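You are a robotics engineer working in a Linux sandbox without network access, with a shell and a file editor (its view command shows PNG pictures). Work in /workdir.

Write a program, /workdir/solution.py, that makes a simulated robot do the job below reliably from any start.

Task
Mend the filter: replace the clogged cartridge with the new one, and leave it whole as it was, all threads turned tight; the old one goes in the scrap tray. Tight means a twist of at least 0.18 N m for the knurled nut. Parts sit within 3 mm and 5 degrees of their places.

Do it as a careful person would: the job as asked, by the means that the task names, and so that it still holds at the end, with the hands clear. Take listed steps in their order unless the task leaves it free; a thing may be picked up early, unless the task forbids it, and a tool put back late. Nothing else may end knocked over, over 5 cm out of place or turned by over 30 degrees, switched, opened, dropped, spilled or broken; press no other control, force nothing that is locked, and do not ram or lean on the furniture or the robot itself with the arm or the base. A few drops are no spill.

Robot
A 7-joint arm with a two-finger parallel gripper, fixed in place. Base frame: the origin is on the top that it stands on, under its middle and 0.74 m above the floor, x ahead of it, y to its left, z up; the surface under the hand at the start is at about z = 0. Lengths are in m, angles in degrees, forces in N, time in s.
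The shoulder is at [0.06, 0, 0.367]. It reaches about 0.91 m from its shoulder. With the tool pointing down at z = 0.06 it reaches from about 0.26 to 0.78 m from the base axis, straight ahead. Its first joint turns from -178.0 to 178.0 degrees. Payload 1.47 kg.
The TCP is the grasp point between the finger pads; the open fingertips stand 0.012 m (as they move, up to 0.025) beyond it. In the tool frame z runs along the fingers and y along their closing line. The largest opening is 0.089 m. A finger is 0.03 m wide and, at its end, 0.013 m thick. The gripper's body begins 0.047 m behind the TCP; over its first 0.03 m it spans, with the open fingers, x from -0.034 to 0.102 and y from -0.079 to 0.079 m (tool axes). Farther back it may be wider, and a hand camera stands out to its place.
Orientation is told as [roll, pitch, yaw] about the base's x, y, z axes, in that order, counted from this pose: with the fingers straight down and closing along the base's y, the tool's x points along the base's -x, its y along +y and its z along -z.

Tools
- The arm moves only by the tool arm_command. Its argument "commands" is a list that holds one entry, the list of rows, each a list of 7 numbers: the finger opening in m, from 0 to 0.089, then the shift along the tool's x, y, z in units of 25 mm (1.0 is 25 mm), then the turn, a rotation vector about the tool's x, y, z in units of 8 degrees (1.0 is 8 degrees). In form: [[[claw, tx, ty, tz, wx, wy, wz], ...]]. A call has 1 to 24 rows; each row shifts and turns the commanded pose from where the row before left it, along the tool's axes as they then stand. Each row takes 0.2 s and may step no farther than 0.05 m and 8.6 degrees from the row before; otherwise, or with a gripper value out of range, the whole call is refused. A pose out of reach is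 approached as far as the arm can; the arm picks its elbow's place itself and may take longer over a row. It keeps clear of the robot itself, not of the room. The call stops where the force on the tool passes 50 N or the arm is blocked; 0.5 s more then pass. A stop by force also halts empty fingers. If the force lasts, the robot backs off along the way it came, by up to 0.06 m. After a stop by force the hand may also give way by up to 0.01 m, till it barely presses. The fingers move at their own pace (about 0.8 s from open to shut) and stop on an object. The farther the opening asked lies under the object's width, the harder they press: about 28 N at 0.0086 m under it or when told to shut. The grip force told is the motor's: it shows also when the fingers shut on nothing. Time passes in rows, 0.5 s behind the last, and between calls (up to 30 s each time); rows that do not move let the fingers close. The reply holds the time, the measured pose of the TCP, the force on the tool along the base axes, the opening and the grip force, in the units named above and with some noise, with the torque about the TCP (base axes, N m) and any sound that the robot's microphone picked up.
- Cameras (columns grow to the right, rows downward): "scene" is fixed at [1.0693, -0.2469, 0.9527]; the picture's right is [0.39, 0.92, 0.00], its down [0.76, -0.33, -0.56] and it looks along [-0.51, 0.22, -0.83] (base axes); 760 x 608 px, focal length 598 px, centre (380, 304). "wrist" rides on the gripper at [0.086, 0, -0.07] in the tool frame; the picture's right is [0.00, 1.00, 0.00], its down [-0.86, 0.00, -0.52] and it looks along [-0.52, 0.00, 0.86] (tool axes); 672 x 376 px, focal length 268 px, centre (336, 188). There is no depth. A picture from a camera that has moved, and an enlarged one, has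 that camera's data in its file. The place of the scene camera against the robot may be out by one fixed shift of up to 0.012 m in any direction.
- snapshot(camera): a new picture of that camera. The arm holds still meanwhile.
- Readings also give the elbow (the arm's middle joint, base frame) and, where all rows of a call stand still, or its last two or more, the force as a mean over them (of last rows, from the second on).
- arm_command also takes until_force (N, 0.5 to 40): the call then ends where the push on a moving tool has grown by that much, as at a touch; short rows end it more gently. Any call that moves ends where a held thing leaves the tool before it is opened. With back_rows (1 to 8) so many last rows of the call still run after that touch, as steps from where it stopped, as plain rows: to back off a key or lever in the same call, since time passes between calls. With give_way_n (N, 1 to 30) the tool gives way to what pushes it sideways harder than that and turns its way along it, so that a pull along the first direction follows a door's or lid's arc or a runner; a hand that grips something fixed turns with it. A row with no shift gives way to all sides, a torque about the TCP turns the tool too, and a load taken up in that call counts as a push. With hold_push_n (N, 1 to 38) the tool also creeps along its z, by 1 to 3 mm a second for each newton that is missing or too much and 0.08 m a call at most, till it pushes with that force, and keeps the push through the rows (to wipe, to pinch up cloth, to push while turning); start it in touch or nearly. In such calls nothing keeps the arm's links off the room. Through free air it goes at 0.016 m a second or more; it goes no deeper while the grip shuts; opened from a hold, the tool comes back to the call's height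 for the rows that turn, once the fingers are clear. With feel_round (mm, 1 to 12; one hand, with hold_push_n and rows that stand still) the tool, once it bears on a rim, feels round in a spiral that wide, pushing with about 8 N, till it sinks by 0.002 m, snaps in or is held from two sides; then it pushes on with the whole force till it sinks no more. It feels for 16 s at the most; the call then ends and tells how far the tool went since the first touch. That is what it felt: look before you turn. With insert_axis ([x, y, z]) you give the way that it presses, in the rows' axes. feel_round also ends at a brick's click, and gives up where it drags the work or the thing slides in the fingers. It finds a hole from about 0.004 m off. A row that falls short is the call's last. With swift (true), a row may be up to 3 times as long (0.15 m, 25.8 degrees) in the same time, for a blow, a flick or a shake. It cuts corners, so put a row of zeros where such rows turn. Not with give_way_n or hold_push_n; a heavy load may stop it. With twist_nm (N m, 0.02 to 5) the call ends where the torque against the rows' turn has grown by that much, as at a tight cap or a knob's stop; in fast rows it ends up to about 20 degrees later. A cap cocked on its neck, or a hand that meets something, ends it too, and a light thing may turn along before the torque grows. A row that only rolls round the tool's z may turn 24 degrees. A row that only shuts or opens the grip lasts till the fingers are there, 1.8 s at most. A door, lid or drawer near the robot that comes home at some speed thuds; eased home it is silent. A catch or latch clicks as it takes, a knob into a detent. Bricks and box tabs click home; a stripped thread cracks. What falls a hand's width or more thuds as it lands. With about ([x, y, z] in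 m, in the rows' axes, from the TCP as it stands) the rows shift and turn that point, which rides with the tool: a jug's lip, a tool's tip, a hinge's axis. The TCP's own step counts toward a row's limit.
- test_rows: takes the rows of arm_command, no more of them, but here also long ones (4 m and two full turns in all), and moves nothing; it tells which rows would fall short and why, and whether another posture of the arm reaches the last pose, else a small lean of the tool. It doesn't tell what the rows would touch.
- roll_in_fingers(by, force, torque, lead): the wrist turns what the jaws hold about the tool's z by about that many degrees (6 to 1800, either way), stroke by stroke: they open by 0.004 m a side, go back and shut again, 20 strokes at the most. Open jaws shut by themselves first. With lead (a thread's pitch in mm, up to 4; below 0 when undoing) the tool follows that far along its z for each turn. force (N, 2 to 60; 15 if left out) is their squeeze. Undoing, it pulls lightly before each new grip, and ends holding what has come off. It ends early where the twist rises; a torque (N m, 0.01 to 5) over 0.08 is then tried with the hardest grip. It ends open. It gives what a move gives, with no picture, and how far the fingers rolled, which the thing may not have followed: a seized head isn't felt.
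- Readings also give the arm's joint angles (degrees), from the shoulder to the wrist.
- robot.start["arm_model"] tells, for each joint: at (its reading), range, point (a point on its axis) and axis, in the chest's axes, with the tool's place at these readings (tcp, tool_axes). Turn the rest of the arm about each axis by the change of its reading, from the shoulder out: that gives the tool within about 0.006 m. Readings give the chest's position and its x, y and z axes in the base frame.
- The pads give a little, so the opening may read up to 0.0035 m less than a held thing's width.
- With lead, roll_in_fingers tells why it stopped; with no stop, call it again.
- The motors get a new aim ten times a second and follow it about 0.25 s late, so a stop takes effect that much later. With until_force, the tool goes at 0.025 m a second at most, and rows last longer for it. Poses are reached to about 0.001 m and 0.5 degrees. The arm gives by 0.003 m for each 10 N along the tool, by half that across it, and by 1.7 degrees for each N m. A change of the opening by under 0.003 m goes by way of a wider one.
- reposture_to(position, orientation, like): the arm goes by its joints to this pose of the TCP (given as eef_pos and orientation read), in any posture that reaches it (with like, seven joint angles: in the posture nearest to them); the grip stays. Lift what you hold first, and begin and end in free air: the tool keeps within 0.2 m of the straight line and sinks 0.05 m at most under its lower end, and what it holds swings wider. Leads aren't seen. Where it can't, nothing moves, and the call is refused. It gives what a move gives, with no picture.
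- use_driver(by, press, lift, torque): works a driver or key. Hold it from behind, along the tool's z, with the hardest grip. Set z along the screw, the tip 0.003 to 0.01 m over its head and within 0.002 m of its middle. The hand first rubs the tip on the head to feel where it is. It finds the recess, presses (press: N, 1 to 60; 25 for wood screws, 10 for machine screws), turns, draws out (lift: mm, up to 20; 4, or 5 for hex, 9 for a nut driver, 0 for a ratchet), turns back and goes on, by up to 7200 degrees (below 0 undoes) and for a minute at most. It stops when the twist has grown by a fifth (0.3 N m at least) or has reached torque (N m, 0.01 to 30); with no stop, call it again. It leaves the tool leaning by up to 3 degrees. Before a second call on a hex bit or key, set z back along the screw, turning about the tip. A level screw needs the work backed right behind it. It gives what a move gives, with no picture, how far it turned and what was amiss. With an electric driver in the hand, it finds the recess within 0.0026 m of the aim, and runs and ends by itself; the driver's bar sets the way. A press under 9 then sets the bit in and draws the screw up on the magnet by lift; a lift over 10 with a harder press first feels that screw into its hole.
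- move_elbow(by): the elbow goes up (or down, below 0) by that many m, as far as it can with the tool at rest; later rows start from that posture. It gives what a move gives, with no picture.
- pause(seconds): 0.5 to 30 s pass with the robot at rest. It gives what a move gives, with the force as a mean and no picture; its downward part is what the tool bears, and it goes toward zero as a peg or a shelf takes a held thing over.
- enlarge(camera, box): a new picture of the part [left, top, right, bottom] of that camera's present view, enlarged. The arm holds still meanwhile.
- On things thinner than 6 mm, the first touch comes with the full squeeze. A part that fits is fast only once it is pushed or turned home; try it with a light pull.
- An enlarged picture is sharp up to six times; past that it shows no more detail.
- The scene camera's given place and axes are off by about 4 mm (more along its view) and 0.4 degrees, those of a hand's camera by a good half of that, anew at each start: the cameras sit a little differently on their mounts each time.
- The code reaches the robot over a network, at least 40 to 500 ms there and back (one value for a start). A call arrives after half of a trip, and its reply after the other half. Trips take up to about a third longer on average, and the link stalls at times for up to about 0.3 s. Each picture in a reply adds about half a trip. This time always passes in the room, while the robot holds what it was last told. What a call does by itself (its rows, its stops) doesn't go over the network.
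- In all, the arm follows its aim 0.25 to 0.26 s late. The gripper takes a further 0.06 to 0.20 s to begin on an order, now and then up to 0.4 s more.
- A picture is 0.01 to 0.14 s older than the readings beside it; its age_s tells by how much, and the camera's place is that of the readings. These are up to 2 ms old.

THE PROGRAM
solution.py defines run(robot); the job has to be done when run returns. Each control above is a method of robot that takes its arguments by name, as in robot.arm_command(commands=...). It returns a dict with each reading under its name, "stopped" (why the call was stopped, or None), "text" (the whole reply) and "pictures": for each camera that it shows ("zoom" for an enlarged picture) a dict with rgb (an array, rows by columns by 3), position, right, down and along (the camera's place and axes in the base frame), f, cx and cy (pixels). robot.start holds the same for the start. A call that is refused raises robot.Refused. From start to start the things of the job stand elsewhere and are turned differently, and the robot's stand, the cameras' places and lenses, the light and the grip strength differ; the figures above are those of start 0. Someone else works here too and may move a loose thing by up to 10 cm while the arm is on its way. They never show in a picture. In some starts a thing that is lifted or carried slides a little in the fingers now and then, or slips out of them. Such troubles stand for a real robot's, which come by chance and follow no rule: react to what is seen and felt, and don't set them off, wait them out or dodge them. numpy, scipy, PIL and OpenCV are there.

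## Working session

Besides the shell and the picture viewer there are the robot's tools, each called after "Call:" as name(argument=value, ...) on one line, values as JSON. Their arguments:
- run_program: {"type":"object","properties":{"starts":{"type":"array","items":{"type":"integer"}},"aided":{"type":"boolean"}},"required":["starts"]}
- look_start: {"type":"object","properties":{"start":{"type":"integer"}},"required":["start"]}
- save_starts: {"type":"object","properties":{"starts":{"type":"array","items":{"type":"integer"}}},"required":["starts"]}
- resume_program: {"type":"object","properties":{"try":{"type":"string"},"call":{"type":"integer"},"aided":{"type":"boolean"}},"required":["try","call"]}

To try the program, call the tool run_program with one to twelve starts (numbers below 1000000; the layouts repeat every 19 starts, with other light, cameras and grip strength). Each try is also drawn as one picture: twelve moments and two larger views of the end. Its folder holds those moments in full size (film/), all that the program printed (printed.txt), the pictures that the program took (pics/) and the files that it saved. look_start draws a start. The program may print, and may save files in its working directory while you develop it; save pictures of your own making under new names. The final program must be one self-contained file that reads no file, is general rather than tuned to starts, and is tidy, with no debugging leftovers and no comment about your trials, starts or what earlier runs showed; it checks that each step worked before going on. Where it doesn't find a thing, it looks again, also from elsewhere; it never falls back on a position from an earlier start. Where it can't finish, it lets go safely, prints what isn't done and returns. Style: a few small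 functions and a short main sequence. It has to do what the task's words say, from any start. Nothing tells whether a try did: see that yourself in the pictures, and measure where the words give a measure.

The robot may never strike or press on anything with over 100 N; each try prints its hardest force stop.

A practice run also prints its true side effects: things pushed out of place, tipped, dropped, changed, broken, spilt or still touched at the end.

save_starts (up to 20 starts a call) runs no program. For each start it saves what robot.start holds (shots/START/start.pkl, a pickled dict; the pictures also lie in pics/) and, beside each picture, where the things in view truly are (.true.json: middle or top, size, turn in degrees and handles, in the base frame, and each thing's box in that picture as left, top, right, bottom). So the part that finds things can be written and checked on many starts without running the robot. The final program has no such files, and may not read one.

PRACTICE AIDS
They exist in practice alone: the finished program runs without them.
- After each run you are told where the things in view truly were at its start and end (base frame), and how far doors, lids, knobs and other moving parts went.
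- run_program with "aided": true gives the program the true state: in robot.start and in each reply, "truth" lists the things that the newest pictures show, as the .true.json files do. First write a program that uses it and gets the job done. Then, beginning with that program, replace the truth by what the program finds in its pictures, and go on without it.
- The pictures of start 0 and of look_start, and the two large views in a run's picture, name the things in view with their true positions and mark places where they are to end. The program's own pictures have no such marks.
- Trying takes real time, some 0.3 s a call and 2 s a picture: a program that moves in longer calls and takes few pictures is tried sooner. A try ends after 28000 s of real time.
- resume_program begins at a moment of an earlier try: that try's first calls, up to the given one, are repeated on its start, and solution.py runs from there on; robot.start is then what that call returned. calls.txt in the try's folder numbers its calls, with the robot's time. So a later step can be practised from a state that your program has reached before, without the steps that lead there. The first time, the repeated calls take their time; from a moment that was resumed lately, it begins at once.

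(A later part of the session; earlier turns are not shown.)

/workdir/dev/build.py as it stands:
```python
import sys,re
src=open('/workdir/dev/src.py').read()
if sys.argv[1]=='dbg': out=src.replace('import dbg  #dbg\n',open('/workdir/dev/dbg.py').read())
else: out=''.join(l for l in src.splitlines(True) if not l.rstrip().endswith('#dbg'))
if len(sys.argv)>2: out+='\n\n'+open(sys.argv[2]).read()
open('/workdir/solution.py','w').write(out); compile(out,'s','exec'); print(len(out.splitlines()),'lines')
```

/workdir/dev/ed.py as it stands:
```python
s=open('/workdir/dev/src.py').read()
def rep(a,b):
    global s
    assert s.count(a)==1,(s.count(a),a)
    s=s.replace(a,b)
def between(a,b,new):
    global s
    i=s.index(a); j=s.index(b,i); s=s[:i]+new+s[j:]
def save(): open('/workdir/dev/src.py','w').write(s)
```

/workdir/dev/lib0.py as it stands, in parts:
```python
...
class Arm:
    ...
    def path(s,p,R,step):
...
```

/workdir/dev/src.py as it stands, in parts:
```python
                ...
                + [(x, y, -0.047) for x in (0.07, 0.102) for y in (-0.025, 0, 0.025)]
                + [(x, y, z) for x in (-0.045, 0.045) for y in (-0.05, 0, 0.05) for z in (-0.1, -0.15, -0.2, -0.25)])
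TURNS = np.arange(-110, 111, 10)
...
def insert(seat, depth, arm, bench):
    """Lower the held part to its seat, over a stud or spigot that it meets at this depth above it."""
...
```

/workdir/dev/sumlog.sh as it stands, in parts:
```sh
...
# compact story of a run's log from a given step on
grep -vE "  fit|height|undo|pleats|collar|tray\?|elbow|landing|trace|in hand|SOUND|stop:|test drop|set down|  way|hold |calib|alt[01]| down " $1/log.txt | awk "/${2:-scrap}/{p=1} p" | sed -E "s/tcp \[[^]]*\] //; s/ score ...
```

Call:
run_program(starts=[73], aided=true)

```text
start 73: the program ran to its end; ended at 428 s after 186 calls; force stops 0; side effects: none; picture: runs/034_start73/film.png
truly, at the start (base frame, m): new cartridge middle [0.038, -0.217, 0.035], turned 17.0 degrees; filter hood middle [0.02, -0.4, 0.09], turned -90.0 degrees; knurled nut middle [0.02, -0.336, 0.133], turned -90.0 degrees; knurled nut middle [0.02, -0.464, 0.133], turned -90.0 degrees; clogged cartridge middle [0.02, -0.4, 0.065], turned -90.0 degrees; scrap tray top [-0.01, -0.655, 0.004], turned -76.0 degrees
truly, at the end (base frame, m): new cartridge middle [0.038, -0.217, 0.035], turned 17.0 degrees; filter hood middle [0.02, -0.4, 0.09], turned -90.0 degrees; knurled nut middle [0.02, -0.336, 0.133], turned -90.0 degrees; knurled nut middle [0.02, -0.464, 0.133], turned -90.0 degrees; clogged cartridge middle [0.02, -0.4, 0.065], turned -90.0 degrees; scrap tray top [-0.011, -0.662, 0.004], turned -77.0 degrees; scrap tray middle [-0.011, -0.662, 0.018], turned -77.0 degrees
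dir 176 [(0.038, np.float64(0.078)), (0.046, np.float64(0.082)), (0.054, np.float64(0.081)), (0.062, None)]
dir -159 [(0.038, np.float64(0.081)), (0.046, np.float64(0.082)), (0.054, np.float64(0.081)), (0.062, None)]
dir -134 [(0.038, np.float64(0.047)), (0.046, np.float64(0.062)), (0.054, None)]
dir -109 [(0.038, np.float64(0.019)), (0.046, np.float64(0.034)), (0.054, np.float64(0.063)), (0.062, np.float64(0.082)), (0.07, np.float64(0.081)), (0.078, np.float64(0.081))]
dir -84 [(0.038, np.float64(0.016)), (0.046, np.float64(0.017)), (0.054, np.float64(0.096)), (0.062, None)]
dir -59 [(0.038, np.float64(0.047)), (0.046, np.float64(0.047)), (0.054, np.float64(0.047)), (0.062, None)]
dir 151 [(0.038, np.float64(0.076)), (0.046, np.float64(0.082)), (0.054, np.float64(0.097)), (0.062, None)]
dir 126 [(0.038, np.float64(0.047)), (0.046, np.float64(0.047)), (0.054, np.float64(0.063)), (0.062, None)]
dir 101 [(0.038, np.float64(0.017)), (0.046, np.float64(0.017)), (0.054, np.float64(0.09)), (0.062, None)]
dir 76 [(0.038, np.float64(0.017)), (0.046, np.float64(0.02)), (0.054, np.float64(0.063)), (0.062, None)]
```

```bash
cd /workdir && python3 - <<'E'
import sys; sys.path.insert(0,'dev')
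from ed import *
rep("""                + [(x, y, z) for x in (-0.045, 0.045) for y in (-0.05, 0, 0.05) for z in (-0.1, -0.15, -0.2, -0.25)])""",
"""                + [(0.058 * np.cos(a), 0.058 * np.sin(a), z) for a in np.radians(range(0, 360, 30))
                   for z in (-0.08, -0.13, -0.18, -0.24)])""")
save()
E
python3 dev/build.py dbg
```

```text
1237 lines
```

Call:
run_program(starts=[75,76,77,78,79,80,81,83,84,85,86,89])

```text
start 75: the program ran to its end; ended at 1876 s after 634 calls; force stops 0; side effects: none; picture: runs/035_start75/film.png
truly, at the start (base frame, m): new cartridge middle [0.37, 0.079, 0.035], turned 80.0 degrees; filter hood middle [0.55, 0.02, 0.09], turned 0.0 degrees; knurled nut middle [0.486, 0.02, 0.133], turned 0.0 degrees; knurled nut middle [0.614, 0.02, 0.133], turned 0.0 degrees; clogged cartridge middle [0.55, 0.02, 0.065], turned 0.0 degrees; scrap tray top [0.823, 0.085, 0.004], turned -35.0 degrees
truly, at the end (base frame, m): new cartridge middle [0.551, 0.02, 0.065], turned 48.0 degrees; filter hood middle [0.55, 0.021, 0.09], turned 0.0 degrees; knurled nut middle [0.486, 0.02, 0.133], turned -138.0 degrees; knurled nut middle [0.614, 0.02, 0.133], turned -162.0 degrees; clogged cartridge middle [0.835, 0.085, 0.039], turned 3.0 degrees; scrap tray top [0.823, 0.085, 0.004], turned -35.0 degrees; leaflet middle [0.268, 0.339, 0.133], turned -2.0 degrees; scrap tray middle [0.823, 0.085, 0.018], turned -35.0 degrees
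The filter is mended.

start 76: the program ran to its end; ended at 1894 s after 639 calls; force stops 0; side effects: none; picture: runs/035_start76/film.png
truly, at the start (base frame, m): new cartridge middle [0.699, -0.058, 0.035], turned -28.0 degrees; filter hood middle [0.55, 0.02, 0.09], turned 0.0 degrees; knurled nut middle [0.486, 0.02, 0.133], turned 0.0 degrees; knurled nut middle [0.614, 0.02, 0.133], turned 0.0 degrees; clogged cartridge middle [0.55, 0.02, 0.065], turned 0.0 degrees; scrap tray top [0.847, -0.001, 0.004], turned 14.0 degrees
truly, at the end (base frame, m): new cartridge middle [0.551, 0.019, 0.065], turned -19.0 degrees; filter hood middle [0.551, 0.019, 0.09], turned 0.0 degrees; knurled nut middle [0.486, 0.02, 0.133], turned -135.0 degrees; knurled nut middle [0.614, 0.02, 0.133], turned -162.0 degrees; clogged cartridge middle [0.862, 0.015, 0.039], turned 2.0 degrees; scrap tray top [0.847, -0.001, 0.004], turned 14.0 degrees
The filter is mended.

start 77: the program ran to its end; ended at 1883 s after 669 calls; force stops 0; side effects: none; picture: runs/035_start77/film.png
truly, at the start (base frame, m): new cartridge middle [0.321, 0.238, 0.035], turned 0.0 degrees; filter hood middle [0.41, 0.368, 0.09], turned 45.0 degrees; knurled nut middle [0.365, 0.323, 0.133], turned 45.0 degrees; knurled nut middle [0.455, 0.413, 0.133], turned 45.0 degrees; clogged cartridge middle [0.41, 0.368, 0.065], turned 45.0 degrees; scrap tray top [0.51, 0.541, 0.004], turned 55.0 degrees; leaflet middle [-0.07, 0.417, 0.133], turned 46.0 degrees
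truly, at the end (base frame, m): new cartridge middle [0.41, 0.368, 0.065], turned -42.0 degrees; filter hood middle [0.41, 0.369, 0.09], turned 45.0 degrees; knurled nut middle [0.365, 0.323, 0.133], turned 162.0 degrees; knurled nut middle [0.455, 0.413, 0.133], turned 7.0 degrees; clogged cartridge middle [0.519, 0.526, 0.039], turned 49.0 degrees; scrap tray top [0.51, 0.541, 0.004], turned 55.0 degrees; scrap tray middle [0.51, 0.541, 0.018], turned 55.0 degrees
The filter is mended.

start 78: the program ran to its end; ended at 1934 s after 673 calls; force stops 0; side effects: none; picture: runs/035_start78/film.png
truly, at the start (base frame, m): new cartridge middle [0.731, 0.273, 0.035], turned 35.0 degrees; filter hood middle [0.55, 0.28, 0.09], turned -180.0 degrees; knurled nut middle [0.614, 0.28, 0.133], turned -180.0 degrees; knurled nut middle [0.486, 0.28, 0.133], turned -180.0 degrees; clogged cartridge middle [0.55, 0.28, 0.065], turned -180.0 degrees; scrap tray top [0.288, 0.32, 0.004], turned 165.0 degrees; scrap tray middle [0.288, 0.32, 0.018], turned 165.0 degrees
truly, at the end (base frame, m): new cartridge middle [0.55, 0.28, 0.065], turned 60.0 degrees; filter hood middle [0.55, 0.281, 0.09], turned -180.0 degrees; knurled nut middle [0.614, 0.28, 0.133], turned 152.0 degrees; knurled nut middle [0.486, 0.28, 0.133], turned -118.0 degrees; clogged cartridge middle [0.285, 0.318, 0.039], turned -118.0 degrees; scrap tray top [0.288, 0.32, 0.004], turned 165.0 degrees; scrap tray middle [0.288, 0.32, 0.018], turned 165.0 degrees
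The filter is mended.

start 79: the program ran to its end; ended at 1914 s after 651 calls; force stops 0; side effects: none; picture: runs/035_start79/film.png
truly, at the start (base frame, m): new cartridge middle [0.303, 0.066, 0.035], turned 38.0 degrees; filter hood middle [0.45, 0.02, 0.09], turned 0.0 degrees; knurled nut middle [0.386, 0.02, 0.133], turned 0.0 degrees; knurled nut middle [0.514, 0.02, 0.133], turned 0.0 degrees; clogged cartridge middle [0.45, 0.02, 0.065], turned 0.0 degrees; scrap tray top [0.635, 0.057, 0.004], turned 0.0 degrees; scrap tray middle [0.635, 0.057, 0.018], turned 0.0 degrees
truly, at the end (base frame, m): new cartridge middle [0.451, 0.02, 0.065], turned 40.0 degrees; filter hood middle [0.45, 0.021, 0.09], turned 0.0 degrees; knurled nut middle [0.386, 0.02, 0.133], turned 83.0 degrees; knurled nut middle [0.514, 0.02, 0.133], turned -126.0 degrees; clogged cartridge middle [0.646, 0.057, 0.039], turned 5.0 degrees; scrap tray top [0.635, 0.057, 0.004], turned 0.0 degrees; scrap tray middle [0.635, 0.057, 0.018], turned 0.0 degrees; leaflet middle [0.274, 0.371, 0.133], turned 4.0 degrees
The filter is mended.

start 80: the program ran to its end; ended at 1710 s after 653 calls; force stops 0; side effects: none; picture: runs/035_start80/film.png
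truly, at the start (base frame, m): new cartridge middle [0.504, -0.08, 0.035], turned 82.0 degrees; filter hood middle [0.55, 0.02, 0.09], turned 0.0 degrees; knurled nut middle [0.486, 0.02, 0.133], turned 0.0 degrees; knurled nut middle [0.614, 0.02, 0.133], turned 0.0 degrees; clogged cartridge middle [0.55, 0.02, 0.065], turned 0.0 degrees; scrap tray top [0.79, 0.059, 0.004], turned -18.0 degrees
truly, at the end (base frame, m): new cartridge middle [0.551, 0.02, 0.065], turned 177.0 degrees; filter hood middle [0.55, 0.021, 0.09], turned 0.0 degrees; knurled nut middle [0.486, 0.02, 0.133], turned -55.0 degrees; knurled nut middle [0.614, 0.02, 0.133], turned -167.0 degrees; clogged cartridge middle [0.781, 0.061, 0.039], turned 5.0 degrees; scrap tray top [0.79, 0.059, 0.004], turned -18.0 degrees; leaflet middle [0.367, 0.295, 0.133], turned 14.0 degrees; scrap tray middle [0.79, 0.059, 0.018], turned -18.0 degrees
The filter is mended.

start 81: the program ran to its end; ended at 1986 s after 680 calls; force stops 0; side effects: none; picture: runs/035_start81/film.png
truly, at the start (base frame, m): new cartridge middle [0.46, 0.339, 0.035], turned 171.0 degrees; filter hood middle [0.332, 0.375, 0.09], turned -135.0 degrees; knurled nut middle [0.378, 0.42, 0.133], turned -135.0 degrees; knurled nut middle [0.287, 0.33, 0.133], turned -135.0 degrees; clogged cartridge middle [0.332, 0.375, 0.065], turned -135.0 degrees; scrap tray top [0.301, 0.167, 0.004], turned -139.0 degrees
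truly, at the end (base frame, m): new cartridge middle [0.333, 0.375, 0.065], turned -159.0 degrees; filter hood middle [0.333, 0.375, 0.09], turned -135.0 degrees; knurled nut middle [0.378, 0.42, 0.133], turned -125.0 degrees; knurled nut middle [0.287, 0.33, 0.133], turned 42.0 degrees; clogged cartridge middle [0.3, 0.161, 0.039], turned -136.0 degrees; scrap tray top [0.301, 0.167, 0.004], turned -139.0 degrees; scrap tray middle [0.301, 0.167, 0.018], turned -139.0 degrees
The filter is mended.

start 83: the program ran to its end; ended at 2823 s after 1125 calls; force stops 0; side effects: none; picture: runs/035_start83/film.png
truly, at the start (base frame, m): new cartridge middle [0.087, -0.379, 0.035], turned -81.0 degrees; filter hood middle [0.262, -0.516, 0.09], turned -45.0 degrees; knurled nut middle [0.216, -0.471, 0.133], turned -45.0 degrees; knurled nut middle [0.307, -0.561, 0.133], turned -45.0 degrees; clogged cartridge middle [0.262, -0.516, 0.065], turned -45.0 degrees; scrap tray top [0.469, -0.642, 0.004], turned -25.0 degrees; leaflet middle [0.356, -0.204, 0.133], turned -44.0 degrees
truly, at the end (base frame, m): new cartridge middle [0.262, -0.516, 0.065], turned 30.0 degrees; filter hood middle [0.262, -0.517, 0.09], turned -44.0 degrees; knurled nut middle [0.216, -0.471, 0.133], turned -45.0 degrees; knurled nut middle [0.307, -0.561, 0.133], turned 97.0 degrees; clogged cartridge middle [0.466, -0.632, 0.039], turned -48.0 degrees; scrap tray top [0.469, -0.642, 0.004], turned -25.0 degrees; scrap tray middle [0.469, -0.642, 0.018], turned -25.0 degrees; leaflet middle [0.356, -0.204, 0.133], turned -44.0 degrees
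538 RETRY the nut slipped out of the fingers [0.2873 -0.3844 0.0529]
Trying again: the nut slipped out of the fingers.
1098 RETRY the fingers did not get the new cartridge [0.0869 -0.3794 0.074]
Trying again: the fingers did not get the new cartridge.
1369 RETRY the hand met something on its way [0.2346 -0.3963 0.035]
Trying again: the hand met something on its way.
1418 RETRY the hand met something on its way [0.2324 -0.3987 0.0398]
Trying again: the hand met something on its way.
1471 RETRY the hand met something on its way [0.2322 -0.3973 0.0587]
Trying again: the hand met something on its way.
1692 RETRY the nut slipped out of the fingers [0.116 -0.3633 0.0846]
Trying again: the nut slipped out of the fingers.
The filter is mended.

start 84: the program ran to its end; ended at 1776 s after 656 calls; force stops 0; side effects: none; picture: runs/035_start84/film.png
truly, at the start (base frame, m): new cartridge middle [0.253, 0.281, 0.035], turned 178.0 degrees; filter hood middle [0.375, 0.403, 0.09], turned 45.0 degrees; knurled nut middle [0.33, 0.358, 0.133], turned 45.0 degrees; knurled nut middle [0.42, 0.448, 0.133], turned 45.0 degrees; clogged cartridge middle [0.375, 0.403, 0.065], turned 45.0 degrees; scrap tray top [0.509, 0.575, 0.004], turned 45.0 degrees; leaflet middle [-0.082, 0.469, 0.133], turned 41.0 degrees
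truly, at the end (base frame, m): new cartridge middle [0.375, 0.404, 0.065], turned 123.0 degrees; filter hood middle [0.375, 0.404, 0.09], turned 45.0 degrees; knurled nut middle [0.33, 0.358, 0.133], turned -113.0 degrees; knurled nut middle [0.42, 0.448, 0.133], turned -135.0 degrees; clogged cartridge middle [0.504, 0.57, 0.039], turned 52.0 degrees; scrap tray top [0.509, 0.575, 0.004], turned 45.0 degrees; scrap tray middle [0.509, 0.575, 0.018], turned 45.0 degrees
The filter is mended.

start 85: the program ran to its end; ended at 1937 s after 650 calls; force stops 0; side effects: none; picture: runs/035_start85/film.png
truly, at the start (base frame, m): new cartridge middle [0.713, 0.205, 0.035], turned -26.0 degrees; filter hood middle [0.55, 0.18, 0.09], turned -180.0 degrees; knurled nut middle [0.614, 0.18, 0.133], turned -180.0 degrees; knurled nut middle [0.486, 0.18, 0.133], turned -180.0 degrees; clogged cartridge middle [0.55, 0.18, 0.065], turned -180.0 degrees; scrap tray top [0.286, 0.225, 0.004], turned -163.0 degrees
truly, at the end (base frame, m): new cartridge middle [0.551, 0.18, 0.065], turned -36.0 degrees; filter hood middle [0.551, 0.181, 0.09], turned 180.0 degrees; knurled nut middle [0.614, 0.18, 0.133], turned 155.0 degrees; knurled nut middle [0.486, 0.18, 0.133], turned -146.0 degrees; clogged cartridge middle [0.274, 0.211, 0.039], turned 145.0 degrees; scrap tray top [0.286, 0.225, 0.004], turned -163.0 degrees; scrap tray middle [0.286, 0.225, 0.018], turned -163.0 degrees
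The filter is mended.

start 86: the program ran to its end; ended at 1814 s after 658 calls; force stops 0; side effects: none; picture: runs/035_start86/film.png
truly, at the start (base frame, m): new cartridge middle [0.264, 0.114, 0.035], turned -106.0 degrees; filter hood middle [0.339, 0.297, 0.09], turned 45.0 degrees; knurled nut middle [0.294, 0.252, 0.133], turned 45.0 degrees; knurled nut middle [0.385, 0.342, 0.133], turned 45.0 degrees; clogged cartridge middle [0.339, 0.297, 0.065], turned 45.0 degrees; scrap tray top [0.443, 0.557, 0.004], turned 55.0 degrees
truly, at the end (base frame, m): new cartridge middle [0.34, 0.297, 0.065], turned -83.0 degrees; filter hood middle [0.339, 0.298, 0.09], turned 45.0 degrees; knurled nut middle [0.294, 0.252, 0.133], turned 138.0 degrees; knurled nut middle [0.385, 0.342, 0.133], turned -96.0 degrees; clogged cartridge middle [0.451, 0.569, 0.039], turned 56.0 degrees; scrap tray top [0.443, 0.558, 0.004], turned 55.0 degrees; scrap tray middle [0.443, 0.558, 0.018], turned 55.0 degrees
The filter is mended.

start 89: the program ran to its end; ended at 1692 s after 653 calls; force stops 0; side effects: none; picture: runs/035_start89/film.png
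truly, at the start (base frame, m): new cartridge middle [0.718, 0.272, 0.035], turned -111.0 degrees; filter hood middle [0.55, 0.18, 0.09], turned -180.0 degrees; knurled nut middle [0.614, 0.18, 0.133], turned -180.0 degrees; knurled nut middle [0.486, 0.18, 0.133], turned -180.0 degrees; clogged cartridge middle [0.55, 0.18, 0.065], turned -180.0 degrees; scrap tray top [0.322, 0.081, 0.004], turned -154.0 degrees; scrap tray middle [0.322, 0.081, 0.018], turned -154.0 degrees
truly, at the end (base frame, m): new cartridge middle [0.551, 0.181, 0.065], turned -123.0 degrees; filter hood middle [0.551, 0.181, 0.09], turned -180.0 degrees; knurled nut middle [0.614, 0.18, 0.133], turned -2.0 degrees; knurled nut middle [0.486, 0.18, 0.133], turned 39.0 degrees; clogged cartridge middle [0.318, 0.066, 0.039], turned -175.0 degrees; scrap tray top [0.323, 0.081, 0.004], turned -154.0 degrees; scrap tray middle [0.323, 0.081, 0.018], turned -154.0 degrees
The filter is mended.
```

```bash
cd /workdir; cp dev/src.py dev/src_v5.py; awk '$1>520 && $1<1900' runs/035_start83/log.txt | grep -vE "pleats|collar|tray\?|elbow|height|undo|truth|in hand" | sed -E "s/ score None//; s/cartridge //g" | cut -c1-150
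```

```text
 523.0   way023 nut room 0.0108 0.0216 r 0.4466 J [0 16 100] strain 0.0173 (363, 23, 1)
 523.0 place nut [0.288 -0.384 0.016] tilt 0 turn -100
 523.0 carry nut 38 0.11 m [0.1985 0.1985 0.1984 0.1984 0.1984 0.1984 0.1584]
 532.6 landing 341 0
 538.2 stop: stopped in row 23: the held thing left the tool; the commanded pose is now the measured on [0.2873, -0.3844, 0.0529] [0.5, 0.0, 0.3]
 538.2 !! RETRY the nut slipped out of the fingers [0.2873 -0.3844 0.0529]
 538.2 trace bring > set_down > move > follow > <genexpr> > send
 543.9 guess nut [0.2159 -0.4708 0.1408] tilt 0
 554.7   fit024 nut 3 [-2.738 3.019 -12.82] tilt 6.7 share 0.23
 554.7   fit025 nut 3 [0.7896 -1.947 -108.4] tilt 11.0 share 0.26
 565.9 guess nut [0.306 -0.561 0.144] tilt 0 score 0.0993
 565.9 guess nut [0.231 -0.399 0.014] tilt 0 score 0.0356
 578.6   fit026 nut 3 [-0.2266 1.651 -1.968] tilt 2.9 share 0.96
 578.6   fit027 nut 3 [0.0766 -0.0189 -0.2294] tilt 177.4 share 0.95
 578.6 found nut [0.2307 -0.3973 0.0093] tilt 180 yaw 6.096
 580.7 guess nut [0.3066 -0.5612 0.141] tilt 0
 590.5   fit028 nut 3 [-0.0303 -0.0124 -0.2919] tilt 0.6 share 0.98
 590.5 found nut [0.3065 -0.5613 0.1327] tilt 0 yaw -246.2
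 610.0   fit029 nut 1 [0.0038 0.0114 0.2651] tilt 0.0 share 1.00
 697.4   fit030 nut 1 [-0.0705 0.0578 2.231] tilt 0.0 share 0.98
 789.6   fit031 nut 1 [-0.0404 0.0392 4.993] tilt 0.0 share 1.00
 810.8   way032 nut room 0.024 0.0216 r 0.6125 J [0 37 50] strain 0.0044 (292, 23, 1)
 810.8 place nut [0.408 -0.504 0.016] tilt 0 turn -50
 810.8 carry nut 30 0.12 m [0.1985 0.1984 0.1984 0.1984 0.1484 0.1184 0.093]
 818.7 landing 214 0
 826.4 set down nut 0.0004
 833.5 guess nut [0.408 -0.504 0.016] tilt 0
 843.7   fit033 nut 3 [-0.0382 -0.6144 0.3727] tilt 1.3 share 0.92
 843.7 found nut [0.4078 -0.5045 0.0084] tilt 0 yaw 73.79
 843.7 ===== take_the_hood_off
 845.8 guess hood [0.2613 -0.5161 0.125] tilt 0
 854.1   fit034 hood 3 [0.0659 0.0037 0.0059] tilt 0.5 share 0.87
 854.1 found hood [0.2613 -0.5164 0.0775] tilt 0 yaw 45.09
 865.0   way035 hood room -0.003 1 r 0.5543 J [0 43 66] strain 0.0059 (2, 37)
 865.0 pick hood lean 0 turn -66.21 tilt 0 width 0.026
 875.2   fit036 hood 1 [0.3702 0.8031 -0.563] tilt 0.0 share 0.86
 894.5   way037 hood room 0.024 1 r 0.3546 J [0 23 50] strain 0.0044 (67, 23, 1)
 894.5 place hood [0.204 -0.324 0.095] tilt 0 turn -50
 894.5 carry hood 21 0.20 m [0.3025 0.3025 0.3025 0.3024 0.3024 0.3023 0.2623]
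 902.0 landing 158 0
 913.3 set down hood 0.0003
 919.4 guess hood [0.204 -0.324 0.095] tilt 0
 929.5   fit038 hood 3 [-0.2055 -0.6369 0.0487] tilt 0.3 share 0.96
 929.5 found hood [0.2039 -0.3248 0.0475] tilt 0 yaw 63.76
 929.5 ===== scrap_the_clogged_cartridge
 931.6 guess clogged [0.2613 -0.5161 0.1] tilt 0
 941.4   fit039 clogged 3 [-0.1837 0.0711 0.1648] tilt 0.1 share 0.99
 941.4 found clogged [0.261 -0.516 0.0652] tilt 0 yaw -224.7
 952.4 pick clogged lean 0 turn 23.84 tilt 0 width 0.05
 961.5   fit040 clogged 1 [-0.014 0.1206 -0.1304] tilt 0.0 share 0.98
 977.5   way041 clogged room 0.0126 1 r 0.738 J [0 47 -11] strain 0.0009 (139, 23, 7)
 977.5 place clogged [0.4579 -0.6225 0.0733] tilt 10 turn 10.08
 977.5 carry clogged 24 0.22 m [0.2509 0.2516 0.2525 0.2533 0.2536 0.2546 0.2248]
 986.0 landing 49 0
 997.7 set down clogged 0.0039
1003.8 guess clogged [0.462 -0.627 0.0738] tilt 0
1015.0   fit042 clogged 3 [3.97 -4.767 1.321] tilt 0.0 share 0.95
1015.0 found clogged [0.466 -0.6318 0.0401] tilt 0 yaw -228.4
1027.2 ===== put_the_new_cartridge_in
1038.3 guess new [0.09 -0.384 0.072] tilt 0 score 0.8464
1063.0   fit043 new 3 [-3.568 4.534 -1.111] tilt 0.0 share 1.00
1063.0 found new [0.0864 -0.3795 0.0359] tilt 0 yaw 0.4398
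1074.0   way044 new room 0.0324 1 r 0.3804 J [0 16 49] strain 0.0056 (144, 37)
1074.0 pick new lean 0 turn -48.54 tilt 0 width 0.05
1083.8   fit045 new 1 [0.2926 0.2363 -0.9547] tilt 0.0 share 0.99
1098.0 BADGRIP new 0
1098.0 !! RETRY the fingers did not get the new [0.0869 -0.3794 0.074]
1098.0 trace bring > take > pick > grip
1104.0 guess new [0.0864 -0.3795 0.0709] tilt 0
1114.1   fit046 new 3 [4.973 1.25 0.7637] tilt 4.1 share 0.04
1114.1   fit047 new 3 [4.973 1.25 0.7637] tilt 4.1 share 0.04
1128.0 guess new [0.126 -0.324 0.072] tilt 0 score 0.8728
1149.7 short [0.126 -0.324 0.29] [0.1267 -0.3223 0.295] [-58 -27 -19 147 -10 59 9]
1155.5   fit048 new 3 [0.7919 1.352 -1.57] tilt 0.0 share 0.84
1155.5   fit049 new 3 [0.7954 1.362 -1.547] tilt 0.1 share 0.85
1155.5 found new [0.1268 -0.3227 0.0355] tilt 0 yaw -2.149
1169.6   way050 new room 0.0084 1 r 0.3295 J [0 11 74] strain 0.0092 (144, 37)
1169.6 pick new lean 0 turn -73.84 tilt 0 width 0.05
1179.1   fit051 new 1 [0.2956 0.1997 -0.5199] tilt 0.0 share 0.99
1198.7 carry new 24 0.24 m [0.2209 0.2509 0.2509 0.2509 0.2508 0.2508 0.2508]
1206.6   fit052 new 1 [-1.136 0.6444 -7.422] tilt 0.2 share 0.99
1206.6 hold new [-1.298 0.3737 12.41] [-0.0994 -0.1433 0] 0.988
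1213.8   fit053 new 1 [0.2864 0.0858 -0.2782] tilt 0.5 share 0.80
1213.8 hold new [-1.156 0.1099 12.69] [-0.1881 -0.3766 0.0001] 0.7952
1223.0 touch new -0.1989 [-0.1634 0.8738]
1228.9 guess new [0.2613 -0.5161 0.1] tilt 0
1239.6   fit054 new 3 [-0.0466 0.6918 0.5922] tilt 0.0 share 0.98
1239.6 found new [0.2612 -0.5154 0.0656] tilt 0 yaw -228.2
1239.6 ===== put_the_hood_on
1241.8 guess hood [0.2039 -0.3248 0.095] tilt 0
1251.6   fit055 hood 3 [-4.681 5.109 -0.4741] tilt 0.2 share 0.97
1251.6 found hood [0.1993 -0.3199 0.0475] tilt 0 yaw 55.65
1263.9   way056 hood room 0.0126 1 r 0.3489 J [0 23 58] strain 0.0051 (2, 37)
1263.9 pick hood lean 0 turn -57.89 tilt 0 width 0.026
1271.8   fit057 hood 1 [0.174 0.3165 -0.5197] tilt 0.0 share 0.88
1284.7 carry hood 20 0.20 m [0.2322 0.2622 0.2922 0.3023 0.3024 0.3024 0.3023]
1291.2   fit058 hood 1 [-0.0196 0.4611 -0.3485] tilt 1.5 share 0.95
1291.2 hold hood [-0.3128 0.3394 29.35] [0.2256 -1.335 -0.0794] 0.9508
1297.9   fit059 hood 1 [0.0815 -0.2419 0.0545] tilt 0.2 share 0.93
1297.9 hold hood [-0.1988 0.1107 29.3] [0.3347 -0.8409 0.0392] 0.9262
1307.8 touch hood 8.106 [-0.518 0.6004]
1310.6 push hood -0.6938 [-0.918 0.1004]
1316.3 guess hood [0.2613 -0.5161 0.125] tilt 0
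1326.0   fit060 hood 3 [-1.377 0.0109 0.016] tilt 0.3 share 0.87
1326.0 found hood [0.26 -0.5163 0.0775] tilt 0 yaw 44.95
1326.0 ===== put_the_nuts_on
1328.1 guess nut [0.2307 -0.3973 0.0013] tilt 180
1336.3   fit061 nut 3 [0.0335 -0.0616 0.2091] tilt 179.9 share 0.90
1336.3 found nut [0.2307 -0.3973 0.0095] tilt 180 yaw -167.6
1347.2   way062 nut room 0.003 -0.0084 r 0.4336 J [-36 46 -28] strain 0.0032 (72, 72)
1347.2 pick nut lean 150 turn 69.16 tilt 180 width 0.028
1359.0   fit063 nut 1 [0.3978 0.2777 -0.3817] tilt 180.0 share 0.98
1368.7 MET [0.2343 -0.3969 0.0314] [0.2346 -0.3963 0.035] {'until_force': 6} [-57 38 0 119 -37 46 -27]
1368.7 !! RETRY the hand met something on its way [0.2346 -0.3963 0.035]
1368.7 trace bring > take > pick > lower > glide
1374.5 guess nut [0.2307 -0.3973 0.0015] tilt 180
1384.7   fit064 nut 3 [0.0858 0.2059 -0.1065] tilt 178.9 share 0.93
1384.7 found nut [0.2307 -0.3972 0.0094] tilt 180 yaw -166
1395.6   way065 nut room 0.003 0.0042 r 0.4338 J [0 29 -23] strain 0.002 (72, 72)
1395.6 pick nut lean 170 turn 25.7 tilt 180 width 0.028
1409.0   fit066 nut 1 [-0.0943 0.2521 -0.7534] tilt 180.0 share 0.98
1418.5 MET [0.2318 -0.398 0.0289] [0.2324 -0.3987 0.0398] {'until_force': 6} [-61 32 -4 127 -5 30 -19]
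1418.5 !! RETRY the hand met something on its way [0.2324 -0.3987 0.0398]
1418.5 trace bring > take > pick > lower > glide
1424.0 guess nut [0.2307 -0.3972 0.0014] tilt 180
1435.0   fit067 nut 3 [-0.3142 0.1372 -0.4859] tilt 179.2 share 0.94
1435.0 found nut [0.2305 -0.397 0.0089] tilt 180 yaw -172.1
1445.8   way068 nut room 0.003 0.003 r 0.431 J [0 2 49] strain 0.0097 (72, 72)
1445.8 pick nut lean -170 turn -45.32 tilt 180 width 0.028
1453.2 short [0.2311 -0.3955 0.2] [0.2312 -0.3901 0.2003] [-65 0 1 142 -14 32 59]
1462.1   fit069 nut 1 [0.3217 -0.012 -0.3783] tilt 180.0 share 1.00
1471.0 MET [0.2314 -0.3956 0.0288] [0.2322 -0.3973 0.0587] {'until_force': 6} [-60 26 -8 140 -31 7 76]
1471.0 !! RETRY the hand met something on its way [0.2322 -0.3973 0.0587]
1471.0 trace bring > take > pick > lower > glide
1476.3 guess nut [0.2305 -0.397 0.0009] tilt 180
1487.0   fit070 nut 3 [-0.136 -0.0193 0.0881] tilt 178.7 share 0.95
1487.0 found nut [0.2305 -0.3971 0.009] tilt 180 yaw -173.5
1497.8   way071 nut room 0.006 0.003 r 0.4322 J [0 14 -133] strain 0.0506 (72, 72)
1497.8 pick nut lean -180 turn 133.3 tilt 180 width 0.028
1515.4   fit072 nut 1 [0.1868 -0.0045 -0.5656] tilt 180.0 share 0.96
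1532.0   way073 nut room 0.036 0.1025 r 0.3632 J [-0 5 -20] strain 0.0061 (451, 23, 1)
1532.0 place nut [0.108 -0.36 0] tilt 180 turn 20
1532.0 carry nut 17 0.13 m [0.1915 0.1915 0.1715 0.1415 0.1215 0.113 0.093]
1539.2 landing 254 0
1546.9 set down nut 0.0009
1557.0 guess nut [0.108 -0.36 0] tilt 180
1567.0   fit074 nut 3 [-1.219 0.7356 1.306] tilt 179.3 share 0.96
1567.0 found nut [0.1068 -0.3594 0.0093] tilt 180 yaw -247.4
1577.8   way075 nut room 0.0402 0.0294 r 0.3648 J [21 48 14] strain 0.0019 (72, 72)
1577.8 pick nut lean 150 turn -39.84 tilt 180 width 0.028
1592.2   fit076 nut 1 [0.1182 0.2051 -0.4073] tilt 180.0 share 0.98
1611.5   way077 nut room 0.0294 0.003 r 0.3896 J [40 77 -164] strain 0.2891 (447, 23, 1)
1611.5 place nut [0.1507 -0.3677 0.014] tilt 90 turn 108.9
1611.5 carry nut 24 0.03 m [0.0715 0.1015 0.1415 0.1416 0.1051 0.0672 0.0672]
1618.3 landing 35 0
1624.4 set down nut 0.0085
1631.7 guess nut [0.1507 -0.3677 0.014] tilt 90
1645.6   fit078 nut 3 [-7.844 -2.881 2.143] tilt 88.2 share 0.10
1645.6   fit079 nut 3 [-16.48 -18.43 3.408] tilt 43.4 share 0.73
1645.6 found nut [0.1288 -0.3858 0.0154] tilt 43.41 yaw 6.77
1658.1   way080 nut room 0.0192 0.0552 r 0.3931 J [0 10 108] strain 0.0251 (72, 72)
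1658.1 pick nut lean -40 turn -105.1 tilt 43.41 width 0.028
1674.4   fit081 nut 1 [-3.474 0.4443 -1.909] tilt 43.4 share 0.42
1687.7   way082 nut room 0.0468 0.0378 r 0.3673 J [33 38 22] strain 0.0029 (445, 23, 1)
1687.7 place nut [0.1216 -0.3587 0.0191] tilt 15 turn -60.28
1687.7 carry nut 11 0.03 m [0.1134 0.1034 0.0841 0.0841 0.0841 0.0841 0.0841]
1692.2 stop: stopped in row 15: the held thing left the tool; the commanded pose is now the measured on [0.116, -0.3633, 0.0846] [1.2, 0.3, 0.7]
1692.2 !! RETRY the nut slipped out of the fingers [0.116 -0.3633 0.0846]
1692.2 trace bring > set_down > carry > follow > <genexpr> > send
1701.5 guess nut [0.1343 -0.3861 0.0212] tilt 43
1712.8   fit083 nut 3 [0 0 0] tilt 43.4 share 0.00
1712.8   fit084 nut 3 [-10.47 -4.506 -6.789] tilt 1.5 share 0.01
1726.3 guess nut [0.405 -0.504 0.022] tilt 0 score 0.0996
1726.3 guess nut [0.195 -0.339 0.014] tilt 0 score 0.0956
1740.8   fit085 nut 3 [-0.4272 1.361 -2.352] tilt 1.3 share 0.97
1740.8   fit086 nut 3 [0.019 0.0325 -0.2268] tilt 178.6 share 0.94
1740.8 found nut [0.1946 -0.3376 0.0089] tilt 180 yaw 1.648
1753.2   way087 nut room 0.0258 0.0564 r 0.3634 J [-0 6 40] strain 0.0079 (72, 72)
1753.2 pick nut lean -180 turn -40.09 tilt 180 width 0.028
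1765.8   fit088 nut 1 [0.151 0.4861 -0.534] tilt 180.0 share 0.98
1781.7   way089 nut room 0.1037 0.042 r 0.3751 J [0 7 10] strain 0.0048 (444, 23, 1)
1781.7 place nut [0.012 -0.372 0] tilt 180 turn -10
1781.7 carry nut 19 0.19 m [0.1031 0.113 0.093 0.076 0.076 0.076 0.076]
1787.4 landing 190 0
1794.4 set down nut 0.0004
1801.4 guess nut [0.012 -0.372 0] tilt 180
1812.6   fit090 nut 3 [-1.331 -0.003 1.478] tilt 179.8 share 0.96
1812.6 found nut [0.0106 -0.372 0.0095] tilt 180 yaw 67.24
1823.5   way091 nut room 0.0581 0.021 r 0.3777 J [-20 50 -15] strain 0.0018 (72, 72)
1823.5 pick nut lean 150 turn 39.79 tilt 180 width 0.028
1838.2   fit092 nut 1 [0.2693 -0.1123 -0.5013] tilt 180.0 share 1.00
1857.8   way093 nut room 0.0947 -0.0864 r 0.4281 J [40 80 -160] strain 0.1259 (440, 23, 1)
1857.8 place nut [0.0675 -0.4173 0.014] tilt 90 turn 109
1857.8 carry nut 20 0.06 m [0.0661 0.0669 0.0713 0.0794 0.0892 0.0921 0.0902]
1863.3 landing 58 0
1870.2 set down nut 0.0086
1877.4 guess nut [0.0675 -0.4173 0.014] tilt 90
1891.7   fit094 nut 3 [-0.1959 -2.501 -3.155] tilt 85.5 share 0.02
1891.7   fit095 nut 3 [-0.1959 -2.501 -3.155] tilt 85.5 share 0.02
```

View /workdir/runs/035_start83/film.png

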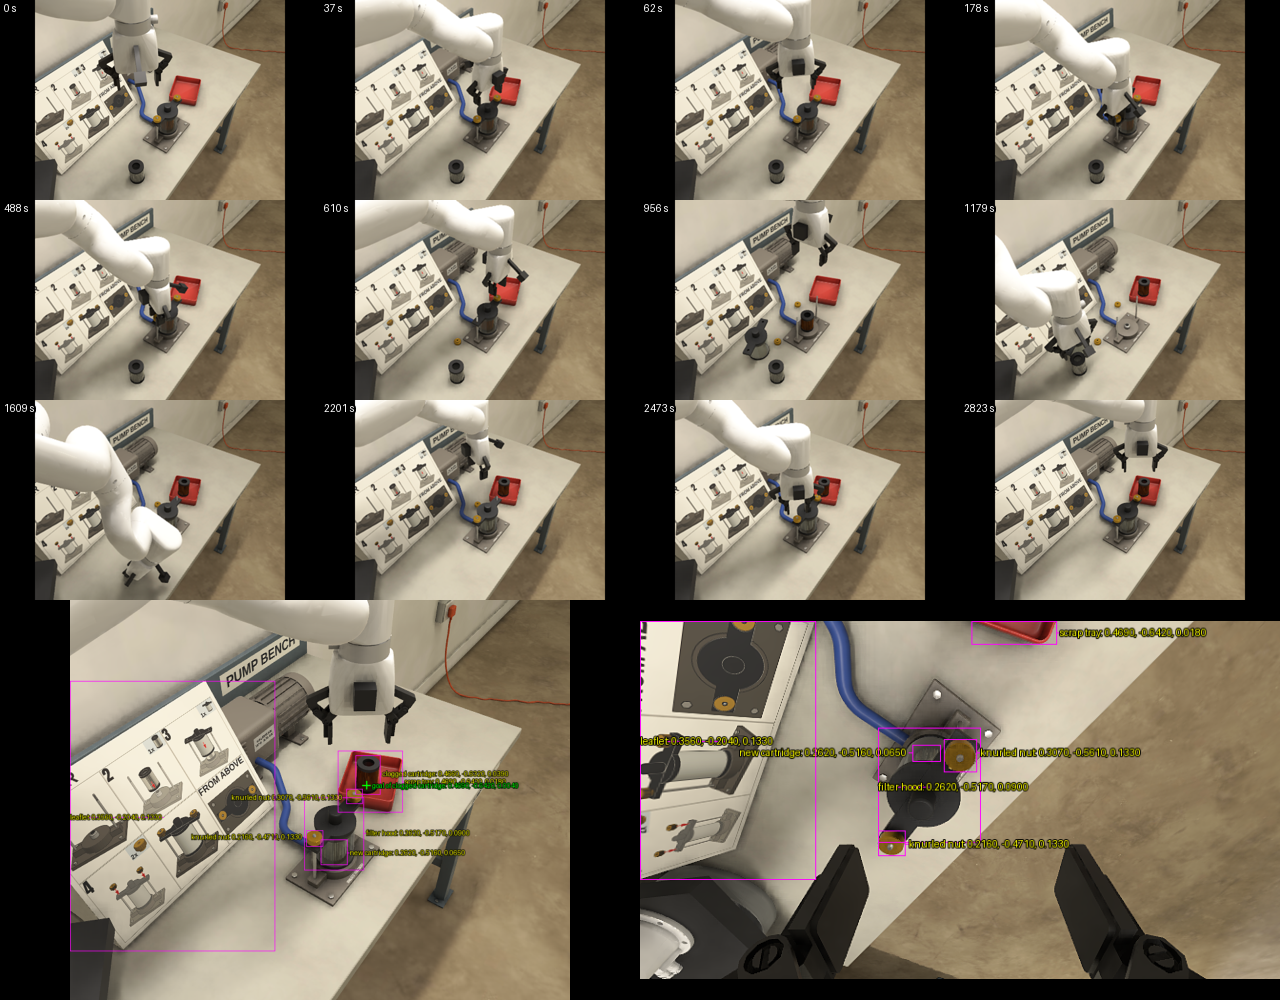

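```bash
cd /workdir && awk '$1>1890 && $1<2500' runs/035_start83/log.txt | grep -vE "pleats|collar|tray\?|elbow|height|undo|truth|in hand" | sed -E "s/ score None//; s/cartridge //g" | cut -c1-150 | head -60; grep -hE "short|MET|stop:|SOUND" runs/035_start*/log.txt | cut -c1-150 | head -40
```

```text
1891.7   fit094 nut 3 [-0.1959 -2.501 -3.155] tilt 85.5 share 0.02
1891.7   fit095 nut 3 [-0.1959 -2.501 -3.155] tilt 85.5 share 0.02
1907.0 guess nut [0.408 -0.504 0.014] tilt 0 score 0.0632
1907.0 guess nut [0.039 -0.435 0.022] tilt 0 score 0.0992
1922.4   fit096 nut 3 [-2.966 1.355 -5.529] tilt 0.4 share 0.94
1922.4 found nut [0.036 -0.4336 0.0085] tilt 0 yaw 3.402
1933.3   way097 nut room 0.0587 0.0192 r 0.4343 J [0 14 23] strain 0.0038 (72, 72)
1933.3 pick nut lean 0 turn -23.43 tilt 0 width 0.028
1947.7   fit098 nut 1 [0.1585 0.0868 -0.449] tilt 0.0 share 0.98
1967.1 carry nut 21 0.18 m [0.0884 0.1184 0.1484 0.1884 0.1984 0.1984 0.209]
1972.5   fit099 nut 1 [-1.06 1.532 -1.052] tilt 0.8 share 1.00
1972.5 hold nut [-1.786 0.5274 13.05] [-0.0462 -0.7047 -0] 1
1975.2   fit100 nut 1 [0.1274 0.5035 -0.3368] tilt 1.0 share 1.00
1975.2 hold nut [-2.227 0.2487 13.39] [-0.0306 -1.555 0.0004] 1
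1983.1 touch nut 12.26 [-1.017 0.1018]
1988.0 stop: stopped in row 5: it sank and bears again, or is held from two sides; the commanded pose i [0.2165, -0.4705, 0.1586] [-0.4, -0.5, 0.1]
1988.0 feel nut -1.841 [-0.217 2.102]
1993.4 guess nut [0.2159 -0.4709 0.147] tilt 0
2004.7   fit101 nut 3 [0.231 -0.1182 -0.0219] tilt 2.5 share 0.97
2004.7 found nut [0.2158 -0.4708 0.139] tilt 0 yaw -255.1
2009.2   fit102 nut 1 [0.005 0.1089 5.858] tilt 0.0 share 1.00
2088.7 down 1160  [0.2979 0.9089 15.8] []
2099.5   fit103 nut 1 [-0.0009 0.198 2.511] tilt 0.0 share 0.96
2165.1 down 910  [0.5979 0.1089 12.1] []
2173.4 guess nut [0.4078 -0.5045 0.0164] tilt 0
2183.9   fit104 nut 3 [0.2725 -0.1043 0.0321] tilt 1.7 share 0.94
2183.9 found nut [0.4081 -0.5044 0.0084] tilt 0 yaw 78.53
2194.9   way105 nut room 0.0096 0.0186 r 0.6128 J [0 38 16] strain 0.0014 (72, 72)
2194.9 pick nut lean 0 turn -16.08 tilt 0 width 0.028
2208.2   fit106 nut 1 [-0.0567 0.1646 -0.4137] tilt 0.0 share 1.00
2227.6 carry nut 15 0.12 m [0.1784 0.1984 0.1985 0.1985 0.1985 0.1985 0.209]
2233.1   fit107 nut 1 [-0.7925 0.3056 -0.1256] tilt 0.4 share 1.07
2233.1 hold nut [-0.5965 0.6045 12.13] [-0.0358 -0.4422 -0] 1.067
2235.8   fit108 nut 1 [0.2774 -0.1758 0.2923] tilt 0.7 share 1.03
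2235.8 hold nut [-0.3232 0.4192 11.84] [-0.005 -1.008 0.0003] 1.032
2243.3 touch nut 13.56 [0.4628 -1.641]
2247.9 stop: stopped in row 5: it sank and bears again, or is held from two sides; the commanded pose i [0.3065, -0.5605, 0.1582] [-0.1, -1.6, 0.8]
2247.9 feel nut -0.6403 [-0.5372 0.6587]
2253.3 guess nut [0.3066 -0.5612 0.147] tilt 0
2264.8   fit109 nut 3 [-0.3232 -0.0415 -0.5337] tilt 1.2 share 0.94
2264.8 found nut [0.3062 -0.5614 0.1385] tilt 0 yaw -246.2
2269.4   fit110 nut 1 [0.0011 -0.1264 6.051] tilt 0.0 share 0.98
2347.4 down 1150  [0.2919 -0.5782 14.6] []
2357.8   fit111 nut 1 [0.0218 -0.1232 2.428] tilt 0.0 share 0.92
2423.6 down 920  [0.3919 -0.2782 10.3] []
2423.6 ===== tighten_the_nuts
2433.5   fit112 nut 1 [0.0061 0.1031 -0.1865] tilt 0.0 share 0.98
2449.6 alt0 45  [0.3979 0.2089 11.8] []
2455.1   fit113 nut 1 [0.0033 -0.0705 0.3496] tilt 0.0 share 0.96
2467.2 alt1 45  [0.2919 -0.0782 13.2] []
2472.6   fit114 nut 1 [-0.0086 -0.0063 -0.0497] tilt 0.0 share 1.00
2485.6 alt0 45  [0.2979 -0.0911 11.6] []
2491.2   fit115 nut 1 [0.0181 -0.1058 0.2519] tilt 0.0 share 1.00
1421.4 stop: stopped in row 5: it sank and bears again, or is held from two sides; the commanded pose i [0.4859, 0.0201, 0.1599] [1.1, -0.1, 0.3]
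1438.8 stop: stopped in row 5: it sank and bears again, or is held from two sides; the commanded pose i [0.4863, 0.0199, 0.1598] [0.7, 0.0, -0.2]
1135.1 stop: stopped in row 5: it sank and bears again, or is held from two sides; the commanded pose i [0.4549, 0.4129, 0.16] [0.8, 0.2, 0.1]
1385.6 stop: stopped in row 5: it sank and bears again, or is held from two sides; the commanded pose i [0.3644, 0.3224, 0.1583] [0.8, -0.3, -0.5]
1180.6 stop: stopped in row 5: it sank and bears again, or is held from two sides; the commanded pose i [0.6136, 0.2802, 0.1602] [0.8, -0.2, 1.4]
1196.6 stop: stopped in row 5: it sank and bears again, or is held from two sides; the commanded pose i [0.5132, 0.0199, 0.1582] [-0.4, 0.6, 0.6]
1470.5 stop: stopped in row 5: it sank and bears again, or is held from two sides; the commanded pose i [0.3865, 0.0199, 0.1583] [-0.1, -0.6, -0.1]
1034.0 stop: stopped in row 5: it sank and bears again, or is held from two sides; the commanded pose i [0.6144, 0.02, 0.1605] [0.9, -1.3, 0.1]
1285.5 stop: stopped in row 5: it sank and bears again, or is held from two sides; the commanded pose i [0.4855, 0.0201, 0.1591] [0.3, -0.3, -0.2]
1185.5 stop: stopped in row 5: it sank and bears again, or is held from two sides; the commanded pose i [0.377, 0.4198, 0.1594] [-0.2, 0.8, 1.3]
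1452.5 stop: stopped in row 5: it sank and bears again, or is held from two sides; the commanded pose i [0.2868, 0.3293, 0.1597] [0.7, -0.2, -0.3]
 379.3 stop: it turns too hard, or the strokes slip, at about 0.46 N m [0.2166, -0.4721, 0.1596] [-0.1, -0.1, 0.2]
 488.3 stop: it turns too hard, or the strokes slip, at about 0.44 N m [0.2162, -0.4706, 0.1589] [0.5, 0.2, -0.4]
 538.2 stop: stopped in row 23: the held thing left the tool; the commanded pose is now the measured on [0.2873, -0.3844, 0.0529] [0.5, 0.0, 0.3]
1149.7 short [0.126 -0.324 0.29] [0.1267 -0.3223 0.295] [-58 -27 -19 147 -10 59 9]
1368.7 MET [0.2343 -0.3969 0.0314] [0.2346 -0.3963 0.035] {'until_force': 6} [-57 38 0 119 -37 46 -27]
1418.5 MET [0.2318 -0.398 0.0289] [0.2324 -0.3987 0.0398] {'until_force': 6} [-61 32 -4 127 -5 30 -19]
1453.2 short [0.2311 -0.3955 0.2] [0.2312 -0.3901 0.2003] [-65 0 1 142 -14 32 59]
1471.0 MET [0.2314 -0.3956 0.0288] [0.2322 -0.3973 0.0587] {'until_force': 6} [-60 26 -8 140 -31 7 76]
1692.2 stop: stopped in row 15: the held thing left the tool; the commanded pose is now the measured on [0.116, -0.3633, 0.0846] [1.2, 0.3, 0.7]
1988.0 stop: stopped in row 5: it sank and bears again, or is held from two sides; the commanded pose i [0.2165, -0.4705, 0.1586] [-0.4, -0.5, 0.1]
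2247.9 stop: stopped in row 5: it sank and bears again, or is held from two sides; the commanded pose i [0.3065, -0.5605, 0.1582] [-0.1, -1.6, 0.8]
1093.6 stop: stopped in row 5: it sank and bears again, or is held from two sides; the commanded pose i [0.4193, 0.4476, 0.1594] [-0.6, 0.6, -0.3]
1339.6 stop: stopped in row 5: it sank and bears again, or is held from two sides; the commanded pose i [0.3297, 0.3585, 0.1589] [1.4, -0.5, 0.6]
1204.2 stop: stopped in row 5: it sank and bears again, or is held from two sides; the commanded pose i [0.6125, 0.1797, 0.1593] [0.3, 0.4, 0.3]
1469.8 stop: stopped in row 5: it sank and bears again, or is held from two sides; the commanded pose i [0.4849, 0.1802, 0.1592] [-0.4, -0.3, -0.1]
1089.4 stop: stopped in row 5: it sank and bears again, or is held from two sides; the commanded pose i [0.3853, 0.3436, 0.1599] [0.2, 0.2, 0.1]
1339.6 stop: stopped in row 5: it sank and bears again, or is held from two sides; the commanded pose i [0.2944, 0.2523, 0.1593] [-0.4, -1.1, -0.1]
 946.4 short [0.5508 0.1804 0.2] [0.552 0.1781 0.1941] [14 20 6 115 -2 45 -69]
1025.5 stop: stopped in row 5: it sank and bears again, or is held from two sides; the commanded pose i [0.6129, 0.1799, 0.159] [0.3, -0.1, 0.5]
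1270.3 stop: stopped in row 5: it sank and bears again, or is held from two sides; the commanded pose i [0.4845, 0.1798, 0.165] [1.0, 0.4, 0.4]
```

```bash
cd /workdir && awk '$1>40 && $1<525' runs/035_start83/log.txt | grep -vE "pleats|collar|tray\?|truth|in hand" | sed -E "s/ score None//; s/cartridge //g" | cut -c1-170 | head -60; grep -h "too hard" runs/0[23]*/log.txt | wc -l;  grep -l "too hard" runs/0[23]*/log.txt
```

```text
  52.1 guess nut [0.2159 -0.4709 0.141] tilt 0
  61.5   fit015 nut 3 [0.0757 -0.0657 -0.2061] tilt 1.5 share 0.93
  61.5 found nut [0.2159 -0.4708 0.1328] tilt 0 yaw -252.6
  78.2   fit016 nut 1 [-0.0304 0.0535 -0.0908] tilt 0.0 share 1.00
  78.2 height [-0.0304 0.0535 -0.0908] 1
 157.9 undo -980  [0.2979 0.1089 14.7] []
 168.7   fit017 nut 1 [-0.0784 0.0956 2.448] tilt 0.0 share 1.00
 168.7 height [-0.0784 0.0956 2.448] 1
 248.8 undo -980  [0.6979 -0.1911 16.9] []
 259.5   fit018 nut 1 [0.0115 0.0254 5.484] tilt 0.0 share 1.00
 259.5 height [0.0115 0.0254 5.484] 1
 325.9 undo -545  [1.898 -0.3911 19.1] []
 331.0   fit019 nut 1 [0.001 0.0405 6.093] tilt 0.0 share 1.00
 331.0 height [0.001 0.0405 6.093] 1
 379.3 stop: it turns too hard, or the strokes slip, at about 0.46 N m [0.2166, -0.4721, 0.1596] [-0.1, -0.1, 0.2]
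 379.3 undo -287 it turns too hard, or the strokes slip, at about 0.46 N m [0.6979 -1.191 18.6] []
 385.0   fit020 nut 1 [0.0149 0.0223 6.169] tilt 0.0 share 1.00
 385.0 height [0.0149 0.0223 6.169] 1
 436.2 undo -360  [0.4979 -0.1911 19.7] []
 443.1   fit021 nut 1 [-0.0575 0.086 6.011] tilt 0.0 share 1.00
 443.1 height [-0.0575 0.086 6.011] 1
 488.3 stop: it turns too hard, or the strokes slip, at about 0.44 N m [0.2162, -0.4706, 0.1589] [0.5, 0.2, -0.4]
 488.3 undo -288 it turns too hard, or the strokes slip, at about 0.44 N m [0.2979 0.3089 17.9] []
 494.0   fit022 nut 1 [-0.0466 0.056 5.592] tilt 0.0 share 1.00
 494.0 height [-0.0466 0.056 5.592] 1
 521.0 undo -261 it has come off its thread and is still held [0.4979 1.009 23.2] []
 523.0   way023 nut room 0.0108 0.0216 r 0.4466 J [0 16 100] strain 0.0173 (363, 23, 1)
 523.0 place nut [0.288 -0.384 0.016] tilt 0 turn -100
 523.0 carry nut 38 0.11 m [0.1985 0.1985 0.1984 0.1984 0.1984 0.1984 0.1584]
6
runs/032_start63/log.txt
runs/035_start83/log.txt
```

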